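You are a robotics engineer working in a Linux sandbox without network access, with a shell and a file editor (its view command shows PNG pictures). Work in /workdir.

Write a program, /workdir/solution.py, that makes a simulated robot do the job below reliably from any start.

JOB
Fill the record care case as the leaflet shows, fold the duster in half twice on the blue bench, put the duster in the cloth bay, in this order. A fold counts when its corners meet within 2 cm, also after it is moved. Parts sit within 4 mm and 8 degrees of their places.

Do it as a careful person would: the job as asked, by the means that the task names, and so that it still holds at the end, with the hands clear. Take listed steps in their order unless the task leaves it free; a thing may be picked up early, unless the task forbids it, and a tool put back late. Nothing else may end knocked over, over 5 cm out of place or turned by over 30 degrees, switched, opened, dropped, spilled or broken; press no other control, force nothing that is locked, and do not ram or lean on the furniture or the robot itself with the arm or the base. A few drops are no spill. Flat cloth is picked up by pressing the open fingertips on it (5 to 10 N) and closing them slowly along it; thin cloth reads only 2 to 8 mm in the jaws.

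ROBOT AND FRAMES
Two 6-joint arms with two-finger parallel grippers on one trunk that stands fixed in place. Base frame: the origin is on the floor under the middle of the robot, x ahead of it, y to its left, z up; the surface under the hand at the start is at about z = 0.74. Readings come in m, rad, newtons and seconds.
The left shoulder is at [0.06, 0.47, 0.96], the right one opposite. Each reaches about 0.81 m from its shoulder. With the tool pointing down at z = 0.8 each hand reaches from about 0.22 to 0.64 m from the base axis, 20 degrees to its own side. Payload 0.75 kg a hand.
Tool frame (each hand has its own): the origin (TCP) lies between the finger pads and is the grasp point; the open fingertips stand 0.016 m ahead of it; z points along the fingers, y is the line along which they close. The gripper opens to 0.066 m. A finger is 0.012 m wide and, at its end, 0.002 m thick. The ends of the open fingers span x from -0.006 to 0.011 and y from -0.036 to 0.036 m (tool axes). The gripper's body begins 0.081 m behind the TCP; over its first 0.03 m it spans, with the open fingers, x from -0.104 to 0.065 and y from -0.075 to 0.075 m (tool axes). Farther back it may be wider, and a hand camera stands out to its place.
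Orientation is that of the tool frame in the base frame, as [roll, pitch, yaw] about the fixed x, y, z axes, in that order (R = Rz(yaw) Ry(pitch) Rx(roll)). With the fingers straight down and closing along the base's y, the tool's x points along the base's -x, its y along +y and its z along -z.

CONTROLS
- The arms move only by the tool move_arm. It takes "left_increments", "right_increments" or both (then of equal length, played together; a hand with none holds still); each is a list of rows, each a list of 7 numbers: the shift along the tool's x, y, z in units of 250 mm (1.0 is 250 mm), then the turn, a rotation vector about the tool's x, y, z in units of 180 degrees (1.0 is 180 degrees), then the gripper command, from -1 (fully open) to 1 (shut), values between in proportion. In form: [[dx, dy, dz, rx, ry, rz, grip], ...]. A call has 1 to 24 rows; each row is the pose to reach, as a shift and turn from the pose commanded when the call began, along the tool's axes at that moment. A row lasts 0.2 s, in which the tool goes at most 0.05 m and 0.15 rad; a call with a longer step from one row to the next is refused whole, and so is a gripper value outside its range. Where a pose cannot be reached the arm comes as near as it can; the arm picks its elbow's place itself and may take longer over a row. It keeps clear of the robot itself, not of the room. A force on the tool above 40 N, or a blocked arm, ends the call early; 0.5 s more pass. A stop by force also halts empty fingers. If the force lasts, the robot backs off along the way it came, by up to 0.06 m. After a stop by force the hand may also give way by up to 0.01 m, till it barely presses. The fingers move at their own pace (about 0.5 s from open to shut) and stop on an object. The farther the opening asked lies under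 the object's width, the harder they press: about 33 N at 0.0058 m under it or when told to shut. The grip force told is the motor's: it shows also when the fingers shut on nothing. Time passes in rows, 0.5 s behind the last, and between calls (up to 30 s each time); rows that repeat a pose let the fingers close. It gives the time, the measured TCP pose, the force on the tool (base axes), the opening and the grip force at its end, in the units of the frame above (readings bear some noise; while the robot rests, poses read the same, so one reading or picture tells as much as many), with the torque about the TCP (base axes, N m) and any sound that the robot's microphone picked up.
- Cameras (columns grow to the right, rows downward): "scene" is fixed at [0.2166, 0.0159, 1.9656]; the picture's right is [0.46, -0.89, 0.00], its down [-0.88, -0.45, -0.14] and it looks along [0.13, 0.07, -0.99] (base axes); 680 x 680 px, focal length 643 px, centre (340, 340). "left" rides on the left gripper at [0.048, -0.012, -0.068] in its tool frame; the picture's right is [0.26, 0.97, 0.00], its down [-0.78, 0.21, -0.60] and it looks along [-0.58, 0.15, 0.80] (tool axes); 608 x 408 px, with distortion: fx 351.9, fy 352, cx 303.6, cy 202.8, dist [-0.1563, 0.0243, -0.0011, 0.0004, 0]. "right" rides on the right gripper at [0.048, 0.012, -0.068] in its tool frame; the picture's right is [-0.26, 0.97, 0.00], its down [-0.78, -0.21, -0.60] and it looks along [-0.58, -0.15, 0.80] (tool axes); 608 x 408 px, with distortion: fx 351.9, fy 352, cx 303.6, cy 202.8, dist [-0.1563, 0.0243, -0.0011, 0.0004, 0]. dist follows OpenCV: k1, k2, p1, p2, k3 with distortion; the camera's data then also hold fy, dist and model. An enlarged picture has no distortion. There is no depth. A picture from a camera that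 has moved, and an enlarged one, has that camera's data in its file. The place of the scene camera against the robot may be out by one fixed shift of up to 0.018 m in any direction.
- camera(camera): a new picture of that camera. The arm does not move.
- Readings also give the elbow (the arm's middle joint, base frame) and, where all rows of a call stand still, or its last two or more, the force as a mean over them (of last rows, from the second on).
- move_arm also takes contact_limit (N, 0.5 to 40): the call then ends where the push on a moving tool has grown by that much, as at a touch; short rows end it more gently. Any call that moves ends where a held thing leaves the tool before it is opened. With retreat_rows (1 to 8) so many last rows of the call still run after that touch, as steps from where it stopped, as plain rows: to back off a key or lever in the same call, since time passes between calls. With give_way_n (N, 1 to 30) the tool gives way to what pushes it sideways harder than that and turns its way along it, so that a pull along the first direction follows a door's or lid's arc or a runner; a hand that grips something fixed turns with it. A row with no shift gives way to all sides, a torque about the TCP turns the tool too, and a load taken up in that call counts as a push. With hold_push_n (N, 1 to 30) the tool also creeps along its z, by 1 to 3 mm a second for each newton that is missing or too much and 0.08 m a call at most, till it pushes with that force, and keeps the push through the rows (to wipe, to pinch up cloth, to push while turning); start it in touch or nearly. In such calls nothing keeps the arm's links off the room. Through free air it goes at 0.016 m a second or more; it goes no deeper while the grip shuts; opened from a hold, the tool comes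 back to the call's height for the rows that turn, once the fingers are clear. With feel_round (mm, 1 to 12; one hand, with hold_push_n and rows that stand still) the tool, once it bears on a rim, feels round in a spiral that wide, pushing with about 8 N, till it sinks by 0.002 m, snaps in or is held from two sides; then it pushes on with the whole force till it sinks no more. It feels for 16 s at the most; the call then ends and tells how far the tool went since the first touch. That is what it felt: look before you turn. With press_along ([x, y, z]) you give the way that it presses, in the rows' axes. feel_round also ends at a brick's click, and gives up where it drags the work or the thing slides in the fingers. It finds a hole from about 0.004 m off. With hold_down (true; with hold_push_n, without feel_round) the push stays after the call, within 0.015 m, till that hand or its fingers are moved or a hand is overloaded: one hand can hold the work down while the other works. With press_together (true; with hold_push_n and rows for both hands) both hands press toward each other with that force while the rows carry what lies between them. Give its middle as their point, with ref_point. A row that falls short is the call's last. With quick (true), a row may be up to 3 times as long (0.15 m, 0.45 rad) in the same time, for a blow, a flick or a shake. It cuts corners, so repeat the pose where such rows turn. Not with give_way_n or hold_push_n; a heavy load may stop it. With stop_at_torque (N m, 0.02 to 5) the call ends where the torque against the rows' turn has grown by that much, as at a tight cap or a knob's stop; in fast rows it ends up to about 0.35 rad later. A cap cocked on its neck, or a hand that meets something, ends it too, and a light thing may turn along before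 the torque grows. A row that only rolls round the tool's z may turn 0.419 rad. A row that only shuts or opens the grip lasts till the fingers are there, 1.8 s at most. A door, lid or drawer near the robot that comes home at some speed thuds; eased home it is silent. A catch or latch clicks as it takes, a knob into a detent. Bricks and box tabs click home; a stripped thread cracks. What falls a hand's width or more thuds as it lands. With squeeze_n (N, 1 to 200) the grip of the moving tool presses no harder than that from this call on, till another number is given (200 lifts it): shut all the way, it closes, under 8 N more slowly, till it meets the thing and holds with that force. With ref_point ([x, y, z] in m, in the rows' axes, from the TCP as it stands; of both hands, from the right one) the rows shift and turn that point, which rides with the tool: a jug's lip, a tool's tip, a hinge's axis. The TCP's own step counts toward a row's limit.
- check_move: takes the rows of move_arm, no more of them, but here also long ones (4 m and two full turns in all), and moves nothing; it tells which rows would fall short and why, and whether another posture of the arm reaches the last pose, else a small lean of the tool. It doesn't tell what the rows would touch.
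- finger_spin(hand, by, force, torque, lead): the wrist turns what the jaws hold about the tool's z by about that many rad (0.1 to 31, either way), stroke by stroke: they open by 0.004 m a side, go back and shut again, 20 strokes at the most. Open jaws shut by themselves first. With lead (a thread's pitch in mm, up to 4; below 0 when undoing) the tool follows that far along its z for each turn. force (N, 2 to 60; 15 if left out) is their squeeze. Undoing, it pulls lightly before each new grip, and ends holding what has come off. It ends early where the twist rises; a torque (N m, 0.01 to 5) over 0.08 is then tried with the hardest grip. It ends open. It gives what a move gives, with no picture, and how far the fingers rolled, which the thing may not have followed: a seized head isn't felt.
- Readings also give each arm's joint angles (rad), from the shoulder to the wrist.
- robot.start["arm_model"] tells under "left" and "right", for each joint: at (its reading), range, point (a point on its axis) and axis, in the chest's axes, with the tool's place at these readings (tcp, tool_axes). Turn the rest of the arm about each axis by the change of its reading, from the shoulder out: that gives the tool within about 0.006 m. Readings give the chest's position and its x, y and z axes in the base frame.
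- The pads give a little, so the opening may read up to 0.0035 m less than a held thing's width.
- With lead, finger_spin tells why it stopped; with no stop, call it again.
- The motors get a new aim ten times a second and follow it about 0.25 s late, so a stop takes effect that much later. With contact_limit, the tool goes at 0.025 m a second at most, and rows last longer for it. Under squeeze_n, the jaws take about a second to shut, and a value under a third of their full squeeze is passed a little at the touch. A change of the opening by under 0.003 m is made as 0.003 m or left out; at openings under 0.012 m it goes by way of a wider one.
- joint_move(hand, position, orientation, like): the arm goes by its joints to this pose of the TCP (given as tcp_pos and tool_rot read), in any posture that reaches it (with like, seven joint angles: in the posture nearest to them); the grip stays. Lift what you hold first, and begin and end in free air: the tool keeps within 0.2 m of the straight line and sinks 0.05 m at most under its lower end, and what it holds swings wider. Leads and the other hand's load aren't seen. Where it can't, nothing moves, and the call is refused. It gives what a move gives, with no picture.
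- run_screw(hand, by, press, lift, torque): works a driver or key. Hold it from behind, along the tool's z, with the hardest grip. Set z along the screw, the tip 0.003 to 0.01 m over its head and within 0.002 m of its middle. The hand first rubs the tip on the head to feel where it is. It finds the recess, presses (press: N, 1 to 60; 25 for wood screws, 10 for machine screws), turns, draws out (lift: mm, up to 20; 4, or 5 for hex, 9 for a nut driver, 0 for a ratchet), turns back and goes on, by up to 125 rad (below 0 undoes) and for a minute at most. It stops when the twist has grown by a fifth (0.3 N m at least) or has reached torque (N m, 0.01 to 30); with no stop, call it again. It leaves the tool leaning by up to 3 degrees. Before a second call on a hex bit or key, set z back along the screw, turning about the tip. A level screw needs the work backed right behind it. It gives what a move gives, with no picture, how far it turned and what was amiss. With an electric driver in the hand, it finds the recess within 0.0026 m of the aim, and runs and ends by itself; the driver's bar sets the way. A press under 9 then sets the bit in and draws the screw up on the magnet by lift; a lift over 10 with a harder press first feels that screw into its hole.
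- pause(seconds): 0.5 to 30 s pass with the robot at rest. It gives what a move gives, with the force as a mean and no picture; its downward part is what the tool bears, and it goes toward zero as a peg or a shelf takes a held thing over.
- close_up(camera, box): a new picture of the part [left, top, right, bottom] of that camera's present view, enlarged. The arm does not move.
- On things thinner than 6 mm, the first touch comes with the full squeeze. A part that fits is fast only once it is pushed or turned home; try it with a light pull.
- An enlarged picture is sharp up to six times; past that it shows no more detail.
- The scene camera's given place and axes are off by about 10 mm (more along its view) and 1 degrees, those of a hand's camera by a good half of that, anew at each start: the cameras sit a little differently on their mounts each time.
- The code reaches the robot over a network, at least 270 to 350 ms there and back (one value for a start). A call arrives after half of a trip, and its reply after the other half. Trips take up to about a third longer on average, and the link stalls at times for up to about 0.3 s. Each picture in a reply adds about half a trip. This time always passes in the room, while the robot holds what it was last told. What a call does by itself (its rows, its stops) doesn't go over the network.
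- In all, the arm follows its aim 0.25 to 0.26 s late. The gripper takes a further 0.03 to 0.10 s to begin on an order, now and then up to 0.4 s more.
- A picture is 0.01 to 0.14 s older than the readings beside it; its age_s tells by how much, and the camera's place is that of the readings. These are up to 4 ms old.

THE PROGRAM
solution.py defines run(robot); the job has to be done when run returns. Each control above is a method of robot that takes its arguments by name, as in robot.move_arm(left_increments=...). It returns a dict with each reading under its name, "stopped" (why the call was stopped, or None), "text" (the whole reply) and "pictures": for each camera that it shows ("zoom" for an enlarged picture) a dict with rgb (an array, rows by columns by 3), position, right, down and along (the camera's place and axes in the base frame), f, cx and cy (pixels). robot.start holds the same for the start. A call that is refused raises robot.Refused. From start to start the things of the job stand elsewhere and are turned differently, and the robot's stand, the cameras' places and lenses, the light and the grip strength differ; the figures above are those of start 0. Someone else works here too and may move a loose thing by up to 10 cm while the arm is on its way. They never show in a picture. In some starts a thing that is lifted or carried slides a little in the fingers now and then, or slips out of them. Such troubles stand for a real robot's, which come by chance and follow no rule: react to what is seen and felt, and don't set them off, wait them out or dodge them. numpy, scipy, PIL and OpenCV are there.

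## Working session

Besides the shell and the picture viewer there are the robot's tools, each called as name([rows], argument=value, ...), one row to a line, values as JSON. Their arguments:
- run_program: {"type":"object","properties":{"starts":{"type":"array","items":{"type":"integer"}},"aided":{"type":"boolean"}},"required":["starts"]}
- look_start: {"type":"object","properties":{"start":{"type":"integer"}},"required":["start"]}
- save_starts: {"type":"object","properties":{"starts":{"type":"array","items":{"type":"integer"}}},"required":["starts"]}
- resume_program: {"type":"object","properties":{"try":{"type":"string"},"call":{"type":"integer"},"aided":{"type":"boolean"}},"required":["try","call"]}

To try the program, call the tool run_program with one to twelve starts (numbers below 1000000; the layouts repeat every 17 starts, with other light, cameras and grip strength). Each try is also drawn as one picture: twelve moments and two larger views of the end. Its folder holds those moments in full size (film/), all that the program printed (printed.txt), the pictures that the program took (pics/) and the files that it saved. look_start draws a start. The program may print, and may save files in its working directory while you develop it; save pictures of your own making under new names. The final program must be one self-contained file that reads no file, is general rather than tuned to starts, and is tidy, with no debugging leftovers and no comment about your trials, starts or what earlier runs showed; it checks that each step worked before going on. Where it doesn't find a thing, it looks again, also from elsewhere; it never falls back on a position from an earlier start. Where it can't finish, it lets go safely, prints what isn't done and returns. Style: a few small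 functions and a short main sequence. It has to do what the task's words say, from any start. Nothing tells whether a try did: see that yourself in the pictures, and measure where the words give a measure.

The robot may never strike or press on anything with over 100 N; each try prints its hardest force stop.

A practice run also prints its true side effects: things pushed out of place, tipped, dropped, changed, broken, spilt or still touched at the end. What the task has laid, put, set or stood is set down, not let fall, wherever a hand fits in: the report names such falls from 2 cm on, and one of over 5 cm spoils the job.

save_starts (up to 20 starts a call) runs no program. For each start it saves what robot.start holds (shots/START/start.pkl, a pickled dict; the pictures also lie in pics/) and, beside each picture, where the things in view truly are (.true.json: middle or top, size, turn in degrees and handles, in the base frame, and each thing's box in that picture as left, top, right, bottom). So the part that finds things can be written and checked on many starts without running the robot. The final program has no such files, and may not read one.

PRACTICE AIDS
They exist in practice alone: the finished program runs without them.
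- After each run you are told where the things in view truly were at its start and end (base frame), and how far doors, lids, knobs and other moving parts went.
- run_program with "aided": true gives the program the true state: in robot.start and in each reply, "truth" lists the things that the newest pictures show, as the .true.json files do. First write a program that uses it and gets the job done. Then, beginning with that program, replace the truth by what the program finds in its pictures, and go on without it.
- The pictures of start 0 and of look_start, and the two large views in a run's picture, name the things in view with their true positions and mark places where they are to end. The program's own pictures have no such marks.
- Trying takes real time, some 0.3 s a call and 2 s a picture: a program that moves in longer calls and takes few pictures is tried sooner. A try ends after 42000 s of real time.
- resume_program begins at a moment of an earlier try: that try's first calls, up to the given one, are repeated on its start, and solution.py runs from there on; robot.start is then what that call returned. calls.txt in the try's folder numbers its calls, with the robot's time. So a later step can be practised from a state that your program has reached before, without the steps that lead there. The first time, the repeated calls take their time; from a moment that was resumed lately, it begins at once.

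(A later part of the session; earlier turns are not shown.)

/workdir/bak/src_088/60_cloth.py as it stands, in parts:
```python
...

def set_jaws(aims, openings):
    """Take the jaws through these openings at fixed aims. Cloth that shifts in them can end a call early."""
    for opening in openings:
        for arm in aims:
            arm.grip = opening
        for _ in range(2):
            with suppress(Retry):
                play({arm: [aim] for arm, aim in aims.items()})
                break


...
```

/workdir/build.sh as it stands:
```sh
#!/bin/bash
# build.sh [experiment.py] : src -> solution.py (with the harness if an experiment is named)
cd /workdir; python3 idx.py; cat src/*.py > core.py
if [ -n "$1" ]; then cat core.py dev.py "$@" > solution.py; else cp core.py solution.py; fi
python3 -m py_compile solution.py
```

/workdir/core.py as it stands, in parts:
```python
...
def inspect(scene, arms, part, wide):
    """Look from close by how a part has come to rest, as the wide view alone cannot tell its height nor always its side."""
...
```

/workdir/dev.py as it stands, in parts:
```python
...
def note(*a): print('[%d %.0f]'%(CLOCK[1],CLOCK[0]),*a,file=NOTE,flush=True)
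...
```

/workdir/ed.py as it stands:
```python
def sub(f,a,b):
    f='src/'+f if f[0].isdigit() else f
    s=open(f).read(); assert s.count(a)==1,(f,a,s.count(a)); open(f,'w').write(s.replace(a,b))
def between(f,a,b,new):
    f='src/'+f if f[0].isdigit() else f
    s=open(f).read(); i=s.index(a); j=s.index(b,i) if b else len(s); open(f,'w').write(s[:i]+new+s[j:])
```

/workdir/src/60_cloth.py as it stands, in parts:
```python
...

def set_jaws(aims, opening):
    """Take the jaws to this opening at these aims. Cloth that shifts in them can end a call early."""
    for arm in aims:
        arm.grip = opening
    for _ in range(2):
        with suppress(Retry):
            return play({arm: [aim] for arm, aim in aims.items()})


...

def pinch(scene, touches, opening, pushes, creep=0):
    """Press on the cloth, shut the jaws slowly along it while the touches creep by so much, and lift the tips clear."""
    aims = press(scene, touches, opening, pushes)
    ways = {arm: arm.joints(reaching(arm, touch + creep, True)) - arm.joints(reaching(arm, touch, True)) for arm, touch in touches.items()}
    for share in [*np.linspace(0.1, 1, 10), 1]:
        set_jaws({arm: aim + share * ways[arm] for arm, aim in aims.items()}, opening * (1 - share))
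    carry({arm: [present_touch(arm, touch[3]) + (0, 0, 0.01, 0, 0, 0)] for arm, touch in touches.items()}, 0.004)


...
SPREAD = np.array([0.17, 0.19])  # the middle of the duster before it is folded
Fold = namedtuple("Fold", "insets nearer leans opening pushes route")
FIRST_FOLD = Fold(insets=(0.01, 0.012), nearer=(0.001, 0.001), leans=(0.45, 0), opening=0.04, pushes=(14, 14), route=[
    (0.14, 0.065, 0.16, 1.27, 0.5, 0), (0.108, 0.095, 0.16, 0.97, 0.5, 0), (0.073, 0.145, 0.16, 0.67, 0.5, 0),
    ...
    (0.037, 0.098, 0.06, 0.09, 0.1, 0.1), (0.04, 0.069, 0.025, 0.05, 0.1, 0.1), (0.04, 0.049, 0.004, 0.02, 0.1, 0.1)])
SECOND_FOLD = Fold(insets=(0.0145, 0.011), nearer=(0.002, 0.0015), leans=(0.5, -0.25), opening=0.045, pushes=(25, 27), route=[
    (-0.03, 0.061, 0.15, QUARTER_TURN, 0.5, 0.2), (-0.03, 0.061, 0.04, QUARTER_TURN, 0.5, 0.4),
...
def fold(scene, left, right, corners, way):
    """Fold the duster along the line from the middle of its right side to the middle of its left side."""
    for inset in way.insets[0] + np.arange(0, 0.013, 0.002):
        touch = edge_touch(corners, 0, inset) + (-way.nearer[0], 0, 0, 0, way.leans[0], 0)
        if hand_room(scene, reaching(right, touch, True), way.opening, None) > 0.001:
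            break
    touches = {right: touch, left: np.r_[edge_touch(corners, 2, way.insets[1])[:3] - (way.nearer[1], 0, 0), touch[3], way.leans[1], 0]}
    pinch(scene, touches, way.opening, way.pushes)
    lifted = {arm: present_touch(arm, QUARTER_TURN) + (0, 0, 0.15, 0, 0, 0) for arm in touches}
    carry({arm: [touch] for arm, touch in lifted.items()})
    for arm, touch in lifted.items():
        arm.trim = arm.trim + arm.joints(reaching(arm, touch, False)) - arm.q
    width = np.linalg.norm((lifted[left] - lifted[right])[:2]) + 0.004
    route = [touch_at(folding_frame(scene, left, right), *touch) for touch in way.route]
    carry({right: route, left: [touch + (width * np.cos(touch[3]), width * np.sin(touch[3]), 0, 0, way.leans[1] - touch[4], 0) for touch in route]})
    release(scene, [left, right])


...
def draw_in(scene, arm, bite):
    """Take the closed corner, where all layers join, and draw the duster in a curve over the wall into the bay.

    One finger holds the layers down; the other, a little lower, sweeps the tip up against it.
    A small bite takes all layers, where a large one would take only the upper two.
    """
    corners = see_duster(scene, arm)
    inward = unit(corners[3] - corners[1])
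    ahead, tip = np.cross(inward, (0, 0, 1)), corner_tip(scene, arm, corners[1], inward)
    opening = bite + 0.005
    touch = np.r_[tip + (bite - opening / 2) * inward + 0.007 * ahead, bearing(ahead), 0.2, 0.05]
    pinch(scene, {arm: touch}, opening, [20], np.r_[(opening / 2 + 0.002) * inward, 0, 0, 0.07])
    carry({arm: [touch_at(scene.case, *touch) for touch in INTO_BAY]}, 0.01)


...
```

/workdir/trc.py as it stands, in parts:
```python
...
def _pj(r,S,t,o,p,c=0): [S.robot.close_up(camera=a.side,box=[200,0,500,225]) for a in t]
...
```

```bash
cd /workdir
cat sc.sh pe.sh sm.sh; cat tr.py trc.py dev.py | head -220
```

```text
#!/bin/bash
# sc.sh RUN : cloth summary
for d in /workdir/runs/$1*; do echo "== $(basename $d) packing: $(grep -c PLAN $d/notes.txt) moves, $(grep -c 'SINK False' $d/notes.txt) misses, retries: $(grep 'RETRY' $d/notes.txt | grep -v 'RETRY cloth' | sed -E 's/.*RETRY //; s/Retry\(//; s/ open.*//' | cut -c1-50 | tr '\n' ';')"
sed -n '/PACKED/,$p' $d/notes.txt | grep -E "^\[.*(PACKED|slide|pinched|TRUE|RETRY|REPLY|IN_BAY|DONE)" | grep -v "left the tool" | awk '/slide/{s=1; printf "slide; "; next} /TRUE/&&s{s=0; next} {print}' | sed -E "s/^\[([0-9]+) [0-9]+\]/\1/; s/TRUE (released|END) .* d /\1 /; s/[(),']//g; s/  +/ /g" | cut -c1-100 | tr '\n' ';'; echo; grep -E "Error|\.Unfinished|\.Retry" $d/notes.txt | cut -c1-150; done
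#!/bin/bash
for d in /workdir/runs/$1*; do echo "== $(basename $d) $(grep -o 'VARIANT.*' $d/notes.txt)"; sed -n '/LIFTED/,$p' $d/notes.txt | grep -E "PEEK|TRUE|\] tip|pinched \[\('r', [0-9.]+\)\]|RETRY" | sed -E "s/^\[([0-9]+) [0-9]+\]/\1/; s/[()']//g; s/, / /g; s/  +/ /g; s/TRUE //" | cut -c1-140; done
#!/bin/bash
# sm.sh RUN : short summary of every start of a run
for d in /workdir/runs/$1*; do echo "== $(basename $d)"; grep -E "PLAN|SINK False|RETRY|REPLY|Error|\.Unfinished|\.Retry|END|cpu" $d/notes.txt | grep -v "REPLY.*None \['stops" | sed -E 's/ q \[.*//; s/ at \[.*//; s/ cost / /; s/PLAN //; s/ tilt / t/; s/right/R/; s/left/L/; s/^\[([0-9]+) [0-9]+\]/\1/; s/Retry\(//; s/ insert / /; s/.*SINK False/x SINK/' | cut -c1-110 | awk '{k=$2 $3 $4; if (k !~ /RETRY/) k=$2 $3; c[k]++; if (c[k]<=4 || $2=="SINK") printf "%s; ", ($2=="SINK"?"x":$0)}' ; echo; done

# tracing wrappers
def short(p): return ''.join(w[0] for w in p.name.split())
def mm(v): return (np.asarray(v)*1000).round(1)
def wrap(name,after=None,before=None,owner=None):
    f=getattr(owner,name) if owner else globals()[name]
    def g(*a,**k):
        if before: before(*a,**k)
        r=f(*a,**k)
        if after: after(r,*a,**k)
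        return r
    if owner: setattr(owner,name,g)
    else: globals()[name]=g
FITS=KEEP.setdefault('fits',[]); LAST={}
def terr(a,p,T):
    if not a.robot.last.get('truth'): return ''
    t=[t for t in a.robot.last['truth'] if t['name']==p.name]
    if not t: return 'nt'
    if 'W' not in LAST: LAST['W']=KEEP['case']@inv(flat(0.4,-0.355 if thing(a.robot,'blue bench')['top'][1]<0 else -0.155,BENCH))
    c=apply(LAST['W'],t[0]['centre']); e=apply(T,p.middle)-c; y=yaw_tool(a); KEEP.setdefault('truth',[]).append((CLOCK[1],p.name,c,t[0],a.T)); return 'TRUE-ERR',mm(apply(flat(0,0,0,-y),e)).tolist()
def yaw_tool(a): u=np.cross(a.T[:3,1],(0,0,1)); return np.arctan2(u[1],u[0])
def tiltof(T): return np.degrees(np.arccos(np.clip(abs(T[2,2]),0,1))).round(1)
wrap('plan_move',lambda r,S,arms,p: note('PLAN',short(r.part),r.put.__name__,r.grasp.arm.side,'cost %.2f'%r.cost,'tilt',tiltof(r.grasp.T),'at',mm(S.places[r.part][:2,3]),'to',mm(r.goal[:3,3]),'q',np.degrees(r.grasp.arm.joints(r.goal@inv(r.grasp.held))).round()))
def _fp(r,v,p,T,*a,**k):
    LAST['m']=max(r[1],LAST.get('m',0)) if LAST.get('n')==v.n else r[1]; LAST['n']=v.n
wrap('fit_part',_fp)
wrap('see_part',lambda r,S,a,p,g: (FITS.append((LAST['n'],p.name,r)),note(' see_part',mm((r-g)[:3,3]),'m %.2f'%LAST['m'],*terr(a,p,r))))
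wrap('see_held',lambda r,v,a,p,h: (FITS.append((v.n,p.name,a.T@r)),note(' held',mm((a.T@r-a.T@h)[:3,3]),'tilt',tiltof(a.T@r),'m %.2f'%LAST['m'],'open',a.opening,*terr(a,p,a.T@r),'prior',*terr(a,p,a.T@h)[1:])))
wrap('fit_case',lambda r,*a,**k: LAST.update(share=r[1]))
wrap('see_case',lambda r,S,v,g,pl: (FITS.append((v.n,'case',r)),note(' case',mm(apply(r,(0,-0.1,0))-apply(g,(0,-0.1,0))),'tilt',tiltof(r),'share %.2f'%LAST['share'])))
wrap('move',lambda r,a,*g,**k: note('  move',mm((a.T-g[-1])[:3,3]),'z',mm(a.T[2,3]-BENCH),'F',a.force),owner=Arm)
wrap('stay',lambda r,a,g,**k: note('  jaws',mm(g[-1]),mm(a.opening)),owner=Arm)
def _sv(r,S,arms,lost=None):
    KEEP.setdefault('places',{})[[v.n for v in VIEWS if v.meta['f']>700][-1]]=(S.case,{p.name:T for p,T in S.places.items()})
    note('SURVEY',[(short(p),mm((inv(S.pocket(p))@S.places[p])[:2,3]).tolist()) for p in PARTS if support(S.case,S.places[p][:3,3])>BENCH],'case',mm(S.case[:2,3]),np.degrees(heading(S.case)).round(1))
wrap('survey',_sv)

wrap('withdraw',before=lambda S,arms,m,h: note('RETRY',short(m.part),repr(sys.exc_info()[1])[:110],'open',m.grasp.arm.opening,[f.name for f in traceback.extract_tb(sys.exc_info()[2])][1:4] if sys.exc_info()[2] else ''))
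wrap('lower',lambda r,a,s,g,*k,**kw: note('  lower',mm(r),'z',mm(a.T[2,3]-BENCH),'F',a.force),owner=Arm)
wrap('sink',lambda r,*a: note('SINK',r))
def _ss(r,view,part,home):
    s=fit_part(view,part.sunk(),home,0.001,0.02,rise=0.0005); ps=[fit_part(view,part.sunk(),raised(home,z),0.002,0.1,rise=0.002) for z in (0.004,0.008,DEPTH)]; p=max(ps,key=lambda f:f[1])
    FITS.append((view.n,part.name,r)); KEEP.setdefault('seated',[]).append((view.n,part.name,home))
    note('SEATED',short(part),r is home,'m %.2f'%s[1],mm((s[0]-home)[:3,3]),'perch %.2f'%p[1],mm((p[0]-home)[:3,3]),tiltof(p[0]))
wrap('see_seated',_ss)
def axis(T): return (np.degrees(np.arccos(T[2,2])).round().item(),np.degrees(bearing(T[:3,2])).round().item())
wrap('inspect',lambda r,S,arms,p,w: (FITS.append((LAST['n'],p.name,S.places[p])),note('INSPECT',short(p),mm(apply(S.places[p],p.middle)),axis(S.places[p]),'m %.2f'%LAST['m'],'was',mm(apply(LAST['was'],p.middle)),axis(LAST['was']),'true',S.robot.truth and mm(apply(room(S.robot,S),thing(S.robot,p.name)['centre'])))),before=lambda S,arms,p,w: LAST.update(was=S.places[p]))
def _gr(S,robot,arms):
    KEEP['case']=S.case; note('case',S.case[:3,3],heading(S.case))
    for a in arms: KEEP[a.side]=a.errors; KEEP[a.side+'_bench']=a.bench
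wrap('get_ready',_gr)

# tracing wrappers for the cloth
def mm(v): return (np.asarray(v)*1000).round(1)
def mi(v): return str((np.asarray(v)*1000).round().astype(int).tolist()).replace(' ','')
def wrap(name,after=None,before=None,owner=None):
    f=getattr(owner,name) if owner else globals()[name]
    def g(*a,**k):
        if before: before(*a,**k)
        r=f(*a,**k)
        if after: after(r,*a,**k)
        return r
    if owner: setattr(owner,name,g)
    else: globals()[name]=g
def truth_corners(robot,S): return apply(room(robot,S),np.array(thing(robot,'duster')['own_corners']))
def tcorners(S,label='',half=0.26,at=(0.02,0.26,0)):
    robot=S.robot; v=S.zoom(apply(S.case,at),half)
    if not robot.truth: return
    t=thing(robot,'duster'); c=truth_corners(robot,S); KEEP.setdefault('corners',{})[v.n]=c
    d=np.linalg.norm(c[:,None]-c,axis=-1)*1000
    note('TRUE',label,mi(apply(inv(S.case),c)),'d',d[np.triu_indices(4,1)].round().astype(int),'top',t['top_z']); return c
def variant(n):
    f='/workdir/cache/variant'; k=int(open(f).read()) if os.path.exists(f) else 0; open(f,'w').write(str(k+1)); note('VARIANT',k%n); return k%n
def packed(robot,pat,jump=True):
    S,L,R=resumed(robot,pat); S.places={p:S.pocket(p) for p in PARTS}; S.leaflet=None; S.duster=None
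    if jump:
        L.jump(L.parking); R.jump(R.parking); S.find_leaflet(S.zoom(apply(S.case,(0.15,0,0)),0.38))
    return S,L,R
def _sd(r,S,a):
    extra=''
    if S.robot.truth:
        c=truth_corners(S.robot,S); d=np.linalg.norm(c[:,None,:2]-r[:,:2],axis=-1); extra='off '+mi(c[:,:2]-r[d.argmin(1),:2])
    note('see',a.side[0],mi(apply(inv(S.case),r)[:,:2]),'spans',mi(spans(r)),extra)
wrap('see_duster',_sd)
wrap('release',lambda r,S,arms: tcorners(S,'released'))
wrap('pinch',lambda r,S,t,o,p,c=0: note('pinched',[(a.side[0],mm(a.opening).item()) for a in t]))
wrap('press',lambda r,S,t,o,p: note('pressed',[(a.side[0],mi(present_touch(a,0)[:3]-t[a][:3]),'roll',round(a.T[2,1],3),'lean',present_touch(a,0)[4].round(2).item(),a.force[2].round().item()) for a in t]))
wrap('slide',before=lambda S,a,s,g: note('slide',mi(apply(inv(S.case),s[:3])),s[3].round(2),'->',mi(apply(inv(S.case),g[:3])),g[3].round(2)))
wrap('in_bay',lambda r,S,a: (tcorners(S,'END',0.16,(0,0.06,0)),note('IN_BAY',r)))
wrap('release',before=lambda S,arms: sys.exc_info()[1] and note('RETRY cloth',repr(sys.exc_info()[1])[:100],[a.opening for a in arms]))
def which(robot):
    """the run whose log holds the moment that is resumed"""
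    import glob
    I=pickle.load(open('/workdir/cache/index.pkl','rb')); I.pop('done'); r=robot.start
    K=np.array([np.r_[k[0]/1000,k[1],k[2]] for k in I]); return list(I.values())[np.linalg.norm(K-np.r_[r['clock']/1000,r['left_tcp_pos'],r['right_tcp_pos']],axis=1).argmin()]
def tips(S,*arms): return [mi(apply(inv(S.case),present_touch(a,0)[:3])) for a in arms]
SC=[]
wrap('fold_twice',before=lambda S,arms: (SC.append(S),note('PACKED')))
wrap('duster_moved',lambda r,S: r and note('MOVED'))
wrap('give_up',before=lambda a: a.side=='left' and note(traceback.format_exc()))
def _carry(r,routes,*a):
    S=SC and SC[-1]
    if S and S.robot.truth and len(routes)==2 and min(a.T[2,3] for a in routes)>BENCH+0.1:
        S.robot.camera(camera='scene'); note('LIFTED',*tips(S,*routes),mi(apply(inv(S.case),truth_corners(S.robot,S))))
wrap('carry',_carry)
wrap('corner_tip',lambda r,S,a,g,i: note('tip',mi(r-g)))
def _pj(r,S,t,o,p,c=0): [S.robot.close_up(camera=a.side,box=[200,0,500,225]) for a in t]
wrap('pinch',_pj)

# ======== development harness (not part of the final program)
import pickle, time, traceback, sys
LOG=[]; NOTE=open('notes.txt','w')
np.set_printoptions(precision=4,suppress=True,linewidth=200)
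CLOCK=[0.0,0]
def note(*a): print('[%d %.0f]'%(CLOCK[1],CLOCK[0]),*a,file=NOTE,flush=True)
class Spy:
    def __init__(s,robot): s._r=robot; s.start=robot.start; s.Refused=robot.Refused; s.truth=robot.start.get('truth')
    def __getattr__(s,name):
        f=getattr(s._r,name)
        def call(**kw):
            r=f(**kw); CLOCK[1]+=1; CLOCK[0]=r.get('clock',CLOCK[0]); s.last=r
            if r.get('truth'): s.truth=list({t['name']:t for t in (s.truth or [])+r['truth']}.values())
            LOG.append(dict(n=CLOCK[1],call=name,kw=kw,r={k:v for k,v in r.items() if k!='pictures'}))
            extra=[l for l in r['text'].split('\n') if not l.startswith(('clock','left_','right_','chest','taken')) and 'joints allow' not in l and 'times; it' not in l and 'stops so far' not in l]
            if r['stopped'] or extra: note('REPLY',name,*([r['stopped']] if r['stopped'] else extra))
            return r
        return call
VIEWS=[]
_vi=View.__init__
def _vinit(s,pic):
    _vi(s,pic); s.n=CLOCK[1]; VIEWS.append(s); s.meta={k:v for k,v in pic.items() if k!='rgb'}
    if len(VIEWS)>22: o=VIEWS[-20]; o.rgb=o.smooth=None; o.hidden=np.packbits(o.hidden); o.packed=True
View.__init__=_vinit
KEEP={}
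def thing(robot,name): return [t for t in robot.truth if t['name']==name][0]
def harness(main):
    def run(robot):
        t0=time.process_time(); spy=Spy(robot)
        try: main(spy)
        except Exception: note(traceback.format_exc()); print(traceback.format_exc().splitlines()[-1][:150])
        finally:
            note('cpu',time.process_time()-t0)
            pickle.dump(dict(log=LOG,keep=KEEP,start={k:v for k,v in robot.start.items() if k!='pictures'},views=[dict(n=v.n,T=v.T,bench=v.bench,meta=v.meta,hidden=v.hidden if getattr(v,'packed',0) else np.packbits(v.hidden)) for v in VIEWS]),open('log.pkl','wb'))
    return run
import os, hashlib
def setup(robot,sides=('left','right')):
    """park, find the case, calibrate (cached between dev runs)"""
    arms={s:Arm(robot,s) for s in ('left','right')}
    for a in arms.values(): a.jump(a.parking)
    S=Scene(robot); KEEP['case']=S.case; note('case',S.case[:3,3],heading(S.case))
    for s in sides:
        a=arms[s]; calibrate(a,S.case); KEEP[s+'_bench']=a.bench
        note(s,np.degrees(a.errors[:6]),a.errors[6:9]*1000,np.degrees(a.errors[9:12]),a.errors[12:15]*1000,np.degrees(a.errors[15:])); KEEP[s]=a.errors
    return S,arms['left'],arms['right']
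def room(robot,S):
    """true base frame -> room frame"""
    c=thing(robot,'cloth bay'); return S.case@inv(flat(*c['top'][:2],BENCH,np.radians(c['yaw']+90))@pose((0,-0.084,0)))
def resumed(robot,pat):
    """arms and scene of an earlier try"""
    import glob
    D=pickle.load(open(sorted(glob.glob('/workdir/runs/%s*'%pat))[0]+'/log.pkl','rb')); now=robot.start
    robot.start={**D['start'],**now}; arms=[Arm(robot,s) for s in ('left','right')]
    for a in arms: a.bench=KEEP[a.side+'_bench']=D['keep'].get(a.side+'_bench'); a.errors=KEEP[a.side]=D['keep'].get(a.side,np.zeros(18)); a.grip=0 if now[a.side+'_gripper_force']>5 else min(a.opening,OPEN)
    S=Scene.__new__(Scene); S.robot=robot; S.places={}; S.failed=[]; S.case=KEEP['case']=D['keep']['case']; v=D['views'][0]
    S.whole=View(dict(v['meta'],rgb=np.zeros((680,680,3),np.uint8))); VIEWS.pop(); S.whole.T=v['T']; KEEP['resumed']=pat; S.edge=S.case[0,3]-0.148
    for a in arms:
        last=[l for l in D['log'] if l['r'].get('clock')==now['clock']]
        a.aim=a.shoulder@forward(a.lead(a.q,0))
    return S,*arms
```

```bash
cd /workdir; cat src/10_geometry.py src/30_arm.py
```

```text
"""Fill the record care case, fold the duster twice and lay it in the cloth bay.

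All poses are 4x4 matrices in one room frame: that of the scene camera, levelled on the case.
The case also serves as the target on which both arms are calibrated.
"""
from collections import namedtuple
from contextlib import suppress
from copy import copy
from functools import cache
from itertools import product

import cv2
import numpy as np
from scipy.optimize import least_squares
from scipy.spatial import ConvexHull
from scipy.spatial.transform import Rotation

BENCH = 0.74
QUARTER_TURN = np.pi / 2


class Unfinished(Exception):
    """A step of the job could not be done."""


class Retry(Exception):
    """Things are not as they were seen, or an arm was stopped; the step begins anew with a fresh look."""


# ---------------------------------------------------------------- geometry

def pose(shift=(0, 0, 0), turn=(0, 0, 0)):
    T = np.eye(4)
    T[:3, :3] = cv2.Rodrigues(np.array(turn, float))[0]
    T[:3, 3] = shift
    return T


def flat(x, y, z, yaw=0.0):
    return pose((x, y, z), (0, 0, yaw))


def about(point, turn):
    return pose(point, turn) @ pose(-point)


def inv(T):
    U = np.eye(4)
    U[:3, :3] = T[:3, :3].T
    U[:3, 3] = -U[:3, :3] @ T[:3, 3]
    return U


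def apply(T, points):
    return np.asarray(points) @ T[:3, :3].T + T[:3, 3]


def twist(T):
    """Shift and rotation vector of a pose."""
    return np.r_[T[:3, 3], Rotation.from_matrix(T[:3, :3]).as_rotvec()]


def bearing(v):
    return np.arctan2(v[1], v[0])


def heading(T):
    return bearing(T[:, 0])


def raised(T, height):
    return pose((0, 0, height)) @ T


def blend(A, B, share):
    step = share * twist(inv(A) @ B)
    return A @ pose(step[:3], step[3:])


def tool(point, yaw, tilt=0.0):
    """Tool pose with the fingers down, leaning by tilt toward the heading yaw; they close across it."""
    return pose(point, (0, 0, yaw)) @ pose(turn=(0, np.pi - tilt, 0))


def unit(v):
    return v / (np.linalg.norm(v, axis=-1, keepdims=True) + 1e-12)


def lift(points, z):
    return np.c_[points, np.broadcast_to(z, len(points))]


def grid(*axes):
    return np.stack(np.meshgrid(*axes, indexing="ij"), -1).reshape(-1, len(axes))


def outside(core, radius, points):
    """Signed distance in the plane from a rectangle of half size core, grown by radius."""
    d = np.abs(points[..., :2]) - core
    return np.linalg.norm(np.maximum(d, 0), axis=-1) + np.minimum(d.max(-1), 0) - radius


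def outline(core, radius, spacing):
    """Points round that grown rectangle, and their outward normals."""
    points, normals = [], []
    if radius > 0:
        count = 4 * int(np.ceil(radius * np.pi / 2 / spacing))
        angle = (np.arange(count) + 0.5) * 2 * np.pi / count
        normals.append(np.c_[np.cos(angle), np.sin(angle)])
        points.append(np.sign(normals[0]) * core + radius * normals[0])
    for axis, sign in product((0, 1), (-1, 1)):
        count = int(2 * core[1 - axis] / spacing)
        along = ((np.arange(count) + 0.5) / max(count, 1) * 2 - 1) * core[1 - axis]
        normals.append(np.tile(sign * np.eye(2)[axis], (count, 1)))
        points.append(normals[-1] * (core[axis] + radius) + np.outer(along, np.eye(2)[1 - axis]))
    return np.vstack(points), np.vstack(normals)


# ---------------------------------------------------------------- the arms

UPPER, FORE, HAND, CRANK = np.hypot(0.05955, 0.3), 0.3, 0.1997, np.arctan2(0.05955, 0.3)
OPEN = 0.066
SAFE = BENCH + 0.16
MOUNTS = {"left": pose((0.0476, -0.0125, -0.0677), (-0.5435, -0.4178, 1.2642)),
          "right": pose((0.0475, 0.0125, -0.0668), (-0.4484, -0.5820, 1.7592))}
GIVE = np.array([0, 3.7, 3, 6, 10, 0]) / 1000  # of the joints, in rad for a newton metre
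ERROR_SIGMA = np.repeat([0.015, 0.05, 0.02, 0.02, 0.004, 0.007], 3)


def forward(q):
    """Tool pose from the shoulder for six joint angles."""
    upper = pose(turn=(0, 0, q[0])) @ pose(turn=(0, q[1] + CRANK, 0)) @ pose((0, 0, UPPER), (0, q[2] - CRANK, 0))
    return upper @ pose((0, 0, FORE), (0, 0, q[3])) @ pose(turn=(0, q[4], 0)) @ pose((0, 0, HAND), (0, 0, q[5]))


def backward(T):
    """Joint angles for a tool pose from the shoulder; the elbow stays a little bent where it is out of reach."""
    wrist = T[:3, 3] - HAND * T[:3, 2]
    bend = np.arccos(np.clip((wrist @ wrist - UPPER ** 2 - FORE ** 2) / (2 * UPPER * FORE), -1, 0.96))
    waist = np.arctan2(wrist[1], wrist[0])
    lean = np.arctan2(np.hypot(*wrist[:2]), wrist[2]) - np.arctan2(FORE * np.sin(bend), UPPER + FORE * np.cos(bend))
    M = (pose(turn=(0, 0, waist)) @ pose(turn=(0, lean + bend, 0))).T @ T
    return np.array([waist, lean - CRANK, bend + CRANK, np.arctan2(M[1, 2], M[0, 2]),
                     np.arccos(np.clip(M[2, 2], -1, 1)), np.arctan2(M[2, 1], -M[2, 0])])


def moments(q, load):
    """Torque on the shoulder from the arm and its load, and on the elbow and the wrist from the load alone."""
    elbow = UPPER * np.sin(q[1] + CRANK)
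    wrist, reach = elbow + FORE * np.sin(q[1] + q[2]), np.hypot(*forward(q)[:2, 3])
    return np.array([0, 8 * elbow + 7.9 * wrist + (3.4 + load) * reach, load * (reach - elbow), 0, load * (reach - wrist), 0])


def friction_lead(q, direction, load):
    """How far the joints' aim has to lie from q to hold them there (direction 0) or to move them on (+-1)."""
    torque = moments(q, load)
    band = (3, 12.5, 7.5, 1.5, 4.5, 2.5) + torque * (0, 1.2, 0.5, 0, 2, 0)
    return band * direction / 1000 - GIVE * torque - (0, 0, 0.005, 0, 0, 0)


def sweep(start, end, pace=1.0):
    """A path on which all joints turn evenly."""
    count = int(np.abs((end - start) / (0.07, 0.1, 0.13, 0.12, 0.12, 0.12)).max() / pace) + 1
    return [start + (end - start) * (k + 1) / count for k in range(count)]


def finger_corners(opening, side):
    """Corners of the wedge that holds one finger, in the tool frame."""
    tip = grid((-0.006, 0.011), (0, 0.003), (0.016,))
    root = grid((-0.031, 0.035), (0, 0.032), (-0.052,))
    return (np.vstack([tip, root]) + (0, opening / 2, 0)) * (1, side, 1)


class Arm:
    """One arm, moved and read in the room frame."""

    def __init__(self, robot, side):
        self.robot, self.side = robot, side
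        self.shoulder = pose(np.add(robot.start["arm_model"][side]["point"][1], robot.start["chest position"]))
        self.errors = np.zeros(18)  # joint offsets, then shift and turn of the arm's foot and of its camera
        self.trim = np.zeros(6)  # what the joints need on top of their lead, as learnt at the present spot
        self.bench = None  # the bench's colour in its camera
        self.grip, self.load = OPEN, 0.0
        self.read(robot.start)
        self.aim = self.parking = self.told

    def read(self, reply):
        turn = Rotation.from_euler("xyz", reply[self.side + "_tool_rot"]).as_rotvec()
        self.told = pose(reply[self.side + "_tcp_pos"], turn)
        self.opening = reply[self.side + "_opening"]
        self.force = np.array(reply[self.side + "_force"])

    @property
    def q(self):
        return backward(inv(self.shoulder) @ self.told)

    @property
    def T(self):
        return self.place(self.q)

    @property
    def foot(self):
        """The shoulder's place in the room frame."""
        return self.shoulder @ pose(self.errors[6:9], self.errors[9:12])

    def place(self, q):
        return self.foot @ forward(q + self.errors[:6])

    def joints(self, T):
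        return backward(inv(self.foot) @ T) - self.errors[:6]

    def reaches(self, T):
        q = self.joints(T)
        return abs(q[0]) < 1.5 and -0.6 < q[1] < 1.19 and 0.55 < q[2] < 2.65 and abs(q[3]) < 1.7 and 0.3 < q[4] < 2.1 and abs(q[5]) < 2.9

    def eye(self, told):
        """True pose of the hand camera from the pose told with a picture."""
        mount = MOUNTS[self.side]
        q = backward(inv(self.shoulder) @ told @ inv(mount))
        return self.place(q) @ pose(self.errors[12:15], self.errors[15:]) @ mount

    def look(self):
        view = View(self.robot.camera(camera=self.side)["pictures"][self.side])
        self.told = view.told @ inv(MOUNTS[self.side])
        view.T, view.bench = self.eye(view.told), view.bench if self.bench is None else self.bench
        for side in (-1, 1):
            corners = finger_corners(self.opening, side)
            share = np.linspace(0, 1, 8)[:, None, None, None]
            points = (corners[:4, None] * (1 - share) + corners[None, 4:] * share).reshape(-1, 3)
            pixels = view.project(apply(self.T, points)).astype(np.int32)
            cv2.fillConvexPoly(view.hidden, cv2.convexHull(pixels), 1)
        return view

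    def jump(self, T):
        """Go through free air by the robot's own planning, which also sets the aim anew."""
        self.aim = self.shoulder @ forward(self.joints(T))
        angles = Rotation.from_matrix(self.aim[:3, :3]).as_euler("xyz")
        check([self], self.robot.joint_move(hand=self.side, position=self.aim[:3, 3].tolist(), orientation=angles.tolist()))

    def row(self, aim):
        return [*(twist(inv(self.aim) @ aim) / np.repeat([0.25, np.pi], 3)).tolist(), float(1 - 2 * self.grip / OPEN)]

    def lead(self, q, direction):
        return q + friction_lead(q, direction, self.load) + self.trim

    def leads(self, path, rest):
        """Joint aims that lead each joint along a path against its friction; at rest the lead is taken off."""
        steps = np.diff([self.q] + path, axis=0)
        steps += 0.3 * (path[-1] - self.q) * (len(path) < 9)
        aims = [self.lead(q, np.clip(step / 0.0008, -1, 1)) for q, step in zip(path, steps)]
        return aims + [aims[-1]] * 2 + [self.lead(path[-1], 0)] if rest else aims

    def follow(self, path, rest=True):
        play({self: self.leads(path, rest)})

    def line(self, start, goal, step):
        gap = twist(inv(start) @ goal)
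        count = int(max(np.linalg.norm(gap[:3]) / step, np.linalg.norm(gap[3:]) / 0.11)) + 1
        return [self.joints(blend(start, goal, (k + 1) / count)) for k in range(count)]

    def move(self, *goals, step=0.03, rest=True):
        """Go straight from pose to pose."""
        self.follow([q for leg in zip((self.T, *goals), goals) for q in self.line(*leg, step)], rest)

    def lower(self, start, goal, step=0.002):
        """Come from start to goal in one steady move, as small corrections stick and jump; gives what it is off."""
        self.follow(self.line(self.T, start, 0.008) + self.line(start, goal, step))
        return (self.T - goal)[:3, 3]

    def settle(self, start, goal, tolerance, tries=3):
        """Come down like that through free air, learning the joints' friction, till it ends near enough."""
        for _ in range(tries):
            off = self.lower(start, goal, 0.003)
            self.trim = self.trim + np.clip(0.6 * (self.joints(goal) - self.q), -0.006, 0.006)
            if np.linalg.norm(off * (1, 1, 0.6)) < tolerance:
                return

    def swing(self, goal):
        """Go to a pose high above the bench by turning all joints evenly."""
        self.follow(sweep(self.q, self.joints(goal)))

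    def swing_aside(self):
        self.swing(self.parking)
        self.jump(self.parking)

    def stay(self, grips, **options):
        """Keep the aim while the jaws go through these openings."""
        self.grip = grips[-1]
        rows = [[0.0] * 6 + [float(1 - 2 * grip / OPEN)] for grip in grips]
        check([self], self.robot.move_arm(**{self.side + "_increments": rows}, **options))


def check(arms, reply):
    """Take the readings of a call. One that ended early leaves the arms resting where they got to."""
    for arm in arms:
        arm.read(reply)
    if reply["stopped"] or "out of reach" in reply["text"]:
        for arm in arms:
            arm.aim = arm.shoulder @ forward(arm.lead(arm.q, 0))
        raise Retry(reply["stopped"] or "out of reach")


def play(aims):
    """Play each arm's list of joint aims as rows, all in step."""
    rows = {arm: [arm.aim] for arm in aims}
    for angles in zip(*aims.values()):
        legs = {arm: (rows[arm][-1], arm.shoulder @ forward(q)) for arm, q in zip(aims, angles)}
        steps = np.array([twist(inv(start) @ end) for start, end in legs.values()]).reshape(-1, 2, 3)
        count = int((np.linalg.norm(steps, axis=-1) / (0.047, 0.14)).max()) + 1
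        for arm, leg in legs.items():
            rows[arm] += [blend(*leg, (k + 1) / count) for k in range(count)]
    for first in range(1, max(map(len, rows.values()), default=0), 24):
        batch = {arm: poses[first:first + 24] for arm, poses in rows.items()}
        check(batch, arm.robot.move_arm(**{arm.side + "_increments": [arm.row(T) for T in batch[arm]] for arm in batch}))
        for arm in batch:
            arm.aim = batch[arm][-1]


def parking_poses(arm, eye):
    """Poses at the robot's side, those first in which the arm hides least of the bench from this eye."""
    out, shoulder = np.sign(arm.shoulder[1, 3]), arm.shoulder[:3, 3]
    rays = unit(lift(grid(np.arange(0.28, 0.72, 0.02), np.arange(-0.55, 0.45, 0.02)), BENCH) - eye)

    def hiding(T):
        q = arm.joints(T)
        elbow = shoulder + apply(pose(turn=(0, 0, q[0])) @ pose(turn=(0, q[1] + CRANK, 0)), (0, 0, UPPER))
        joints = [shoulder, elbow, apply(T, (0, 0, -HAND)), T[:3, 3]]
        links = np.linspace(joints[:-1], joints[1:], 8).reshape(-1, 3)
        return np.mean(np.linalg.norm(np.cross(rays[:, None], links - eye), axis=-1).min(1) < 0.055) + 0.02 * abs(q[0])

    spots = [np.array([ahead, 0.24 * out, 0.04]) for ahead in np.linspace(0.2, -0.3, 6)]
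    return sorted([tool(shoulder + spot, bearing(spot) - 0.28 * out) for spot in spots], key=hiding)


def viewpoints(arm, case, count):
    """Poses from which the hand camera sees the case, as unlike in their joint angles as can be."""
    mount, options = MOUNTS[arm.side][:3, 3], []
    middle, sight = apply(case, (0, -0.07, FOAM)), unit(np.array([-0.42, mount[1], 0.9]))
    for yaw, tilt, roll in product(np.radians(np.arange(-120, 121, 10)), np.arange(-0.45, 0.7, 0.18), (-0.35, 0, 0.35)):
        turned = tool((0, 0, 0), yaw, tilt) @ pose(turn=roll * sight)
        for distance in np.arange(0.22, 0.8, 0.06):
            T = pose(middle - apply(turned, mount + distance * sight)) @ turned
            if 0.25 < T[0, 3] < middle[0] + 0.1 and SAFE < T[2, 3] < SAFE + 0.2 and arm.reaches(T) and arm.joints(T)[4] < 1.9:
                options.append((distance + 0.1 * abs(tilt + 0.2), T))
    if len(options) < count:
        raise Unfinished("the %s hand has no view of the case" % arm.side)
    options.sort(key=lambda option: option[0])
    poses = [T for cost, T in options if cost < options[0][0] + 0.18]
    angles, chosen = np.array([arm.joints(T) for T in poses]) * (2, 3, 2, 1.5, 1.5, 0.6), [0]
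    while len(chosen) < count:
        chosen.append(np.linalg.norm(angles[:, None] - angles[chosen], axis=-1).min(1).argmax())
    order = [chosen.pop(0)]
    while chosen:
        order.append(chosen.pop(np.linalg.norm(angles[chosen] - angles[order[-1]], axis=1).argmin()))
    return [poses[k] for k in order]


def solve_errors(arm, case, sightings):
    """Set the arm's errors to those that best explain how its camera saw the case."""
    def misfit(errors):
        arm.errors = errors
        gaps = [root @ twist(inv(arm.eye(told) @ seen) @ case) for told, seen, root in sightings]
        return np.r_[np.ravel(gaps), errors / ERROR_SIGMA]

    arm.errors = least_squares(misfit, arm.errors, loss="soft_l1", f_scale=3, x_scale=ERROR_SIGMA, max_nfev=12).x


def sight_case(view, guess):
    """The case as the camera sees it, with the weight of that sighting; None if it is not found."""
    seen, share, information = fit_case(view, guess)
    if share < 0.7:
        return None
    spread = np.linalg.inv(information + np.eye(6)) + np.diag(np.repeat([1.5e-4, 4e-4], 3) ** 2)
    return view.told, inv(view.T) @ seen, np.linalg.cholesky(np.linalg.inv(spread)).T


def calibrate(arm, case, count=8):
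    """Find the arm's errors from pictures of the case."""
    views, sightings = [], []
    for T in viewpoints(arm, case, count):
        with suppress(Retry):
            arm.swing(T)
        views.append(arm.look())
        guess = case if len(sightings) > 2 else match_case(views[-1], case[:2, 3], 0.09, heading(case) + np.arange(-0.2, 0.21, 0.05))
        sightings += filter(None, [sight_case(views[-1], guess)])
        if sightings:
            solve_errors(arm, case, sightings)
    for view in views:
        view.T = arm.eye(view.told)
    sightings = list(filter(None, [sight_case(view, case) for view in views]))
    if len(sightings) < 5:
        raise Unfinished("the %s hand's camera did not find the case" % arm.side)
    solve_errors(arm, case, sightings)
    arm.bench = np.median([view.bench for view in views], axis=0)
```

```bash
cd /workdir; cp -r src bak/src_154; python3 - <<'E'
from ed import *
f='src/60_cloth.py'
sub(f,'''def set_jaws(aims, opening):
    """Take the jaws to this opening at these aims. Cloth that shifts in them can end a call early."""
    for arm in aims:
        arm.grip = opening
''','''def set_jaws(aims, openings):
    """Take the jaws to these openings at these aims. Cloth that shifts in them can end a call early."""
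    for arm, opening in zip(aims, openings):
        arm.grip = opening
''')
sub(f,'''def pinch(scene, touches, opening, pushes, creep=0):''','''def pinch(scene, touches, opening, pushes, closing, creep=0):''')
sub(f,'''    for share in [*np.linspace(0.1, 1, 10), 1]:
        set_jaws({arm: aim + share * ways[arm] for arm, aim in aims.items()}, opening * (1 - share))
''','''    for shares in np.divide(closing, 10):
        set_jaws({arm: aims[arm] + share * ways[arm] for arm, share in zip(aims, shares)}, opening * (1 - shares))
''')
sub(f,'''        set_jaws(aims, opening)
''','''        set_jaws(aims, (opening, opening))
''')
sub(f,'''Fold = namedtuple("Fold", "insets nearer leans opening pushes route")
FIRST_FOLD = Fold(insets=(0.01, 0.012), nearer=(0.001, 0.001), leans=(0.45, 0), opening=0.04, pushes=(14, 14), route=[''','''TOGETHER = [(k, k) for k in (*range(1, 11), 10)]  # tenths by which the right and the left jaws have shut, step by step
LEFT_FIRST = [(0, k) for k in range(1, 6)] + [(k, 5) for k in range(1, 6)] + TOGETHER[5:]
Fold = namedtuple("Fold", "insets nearer leans opening pushes closing route")
FIRST_FOLD = Fold(insets=(0.01, 0.012), nearer=(0.001, 0.001), leans=(0.45, 0), opening=0.04, pushes=(14, 14), closing=TOGETHER, route=[''')
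sub(f,'''pushes=(25, 27), route=[''','''pushes=(25, 27), closing=LEFT_FIRST, route=[''')
sub(f,'''pinch(scene, touches, way.opening, way.pushes)''','''pinch(scene, touches, way.opening, way.pushes, way.closing)''')
sub(f,'''opening, [20], np.r_''','''opening, [20], TOGETHER, np.r_''')
sub('trc.py','''lambda r,S,t,o,p,c=0: note('pinched\'''','''lambda r,S,t,*k: note('pinched\'''')
sub('trc.py','''def _pj(r,S,t,o,p,c=0)''','''def _pj(r,S,t,*k)''')
E
./build.sh; ls runs/154_start185; cat runs/154_start185/*.json 2>/dev/null | head -c 1500
```

```text
ls: cannot access 'runs/154_start185': No such file or directory
```

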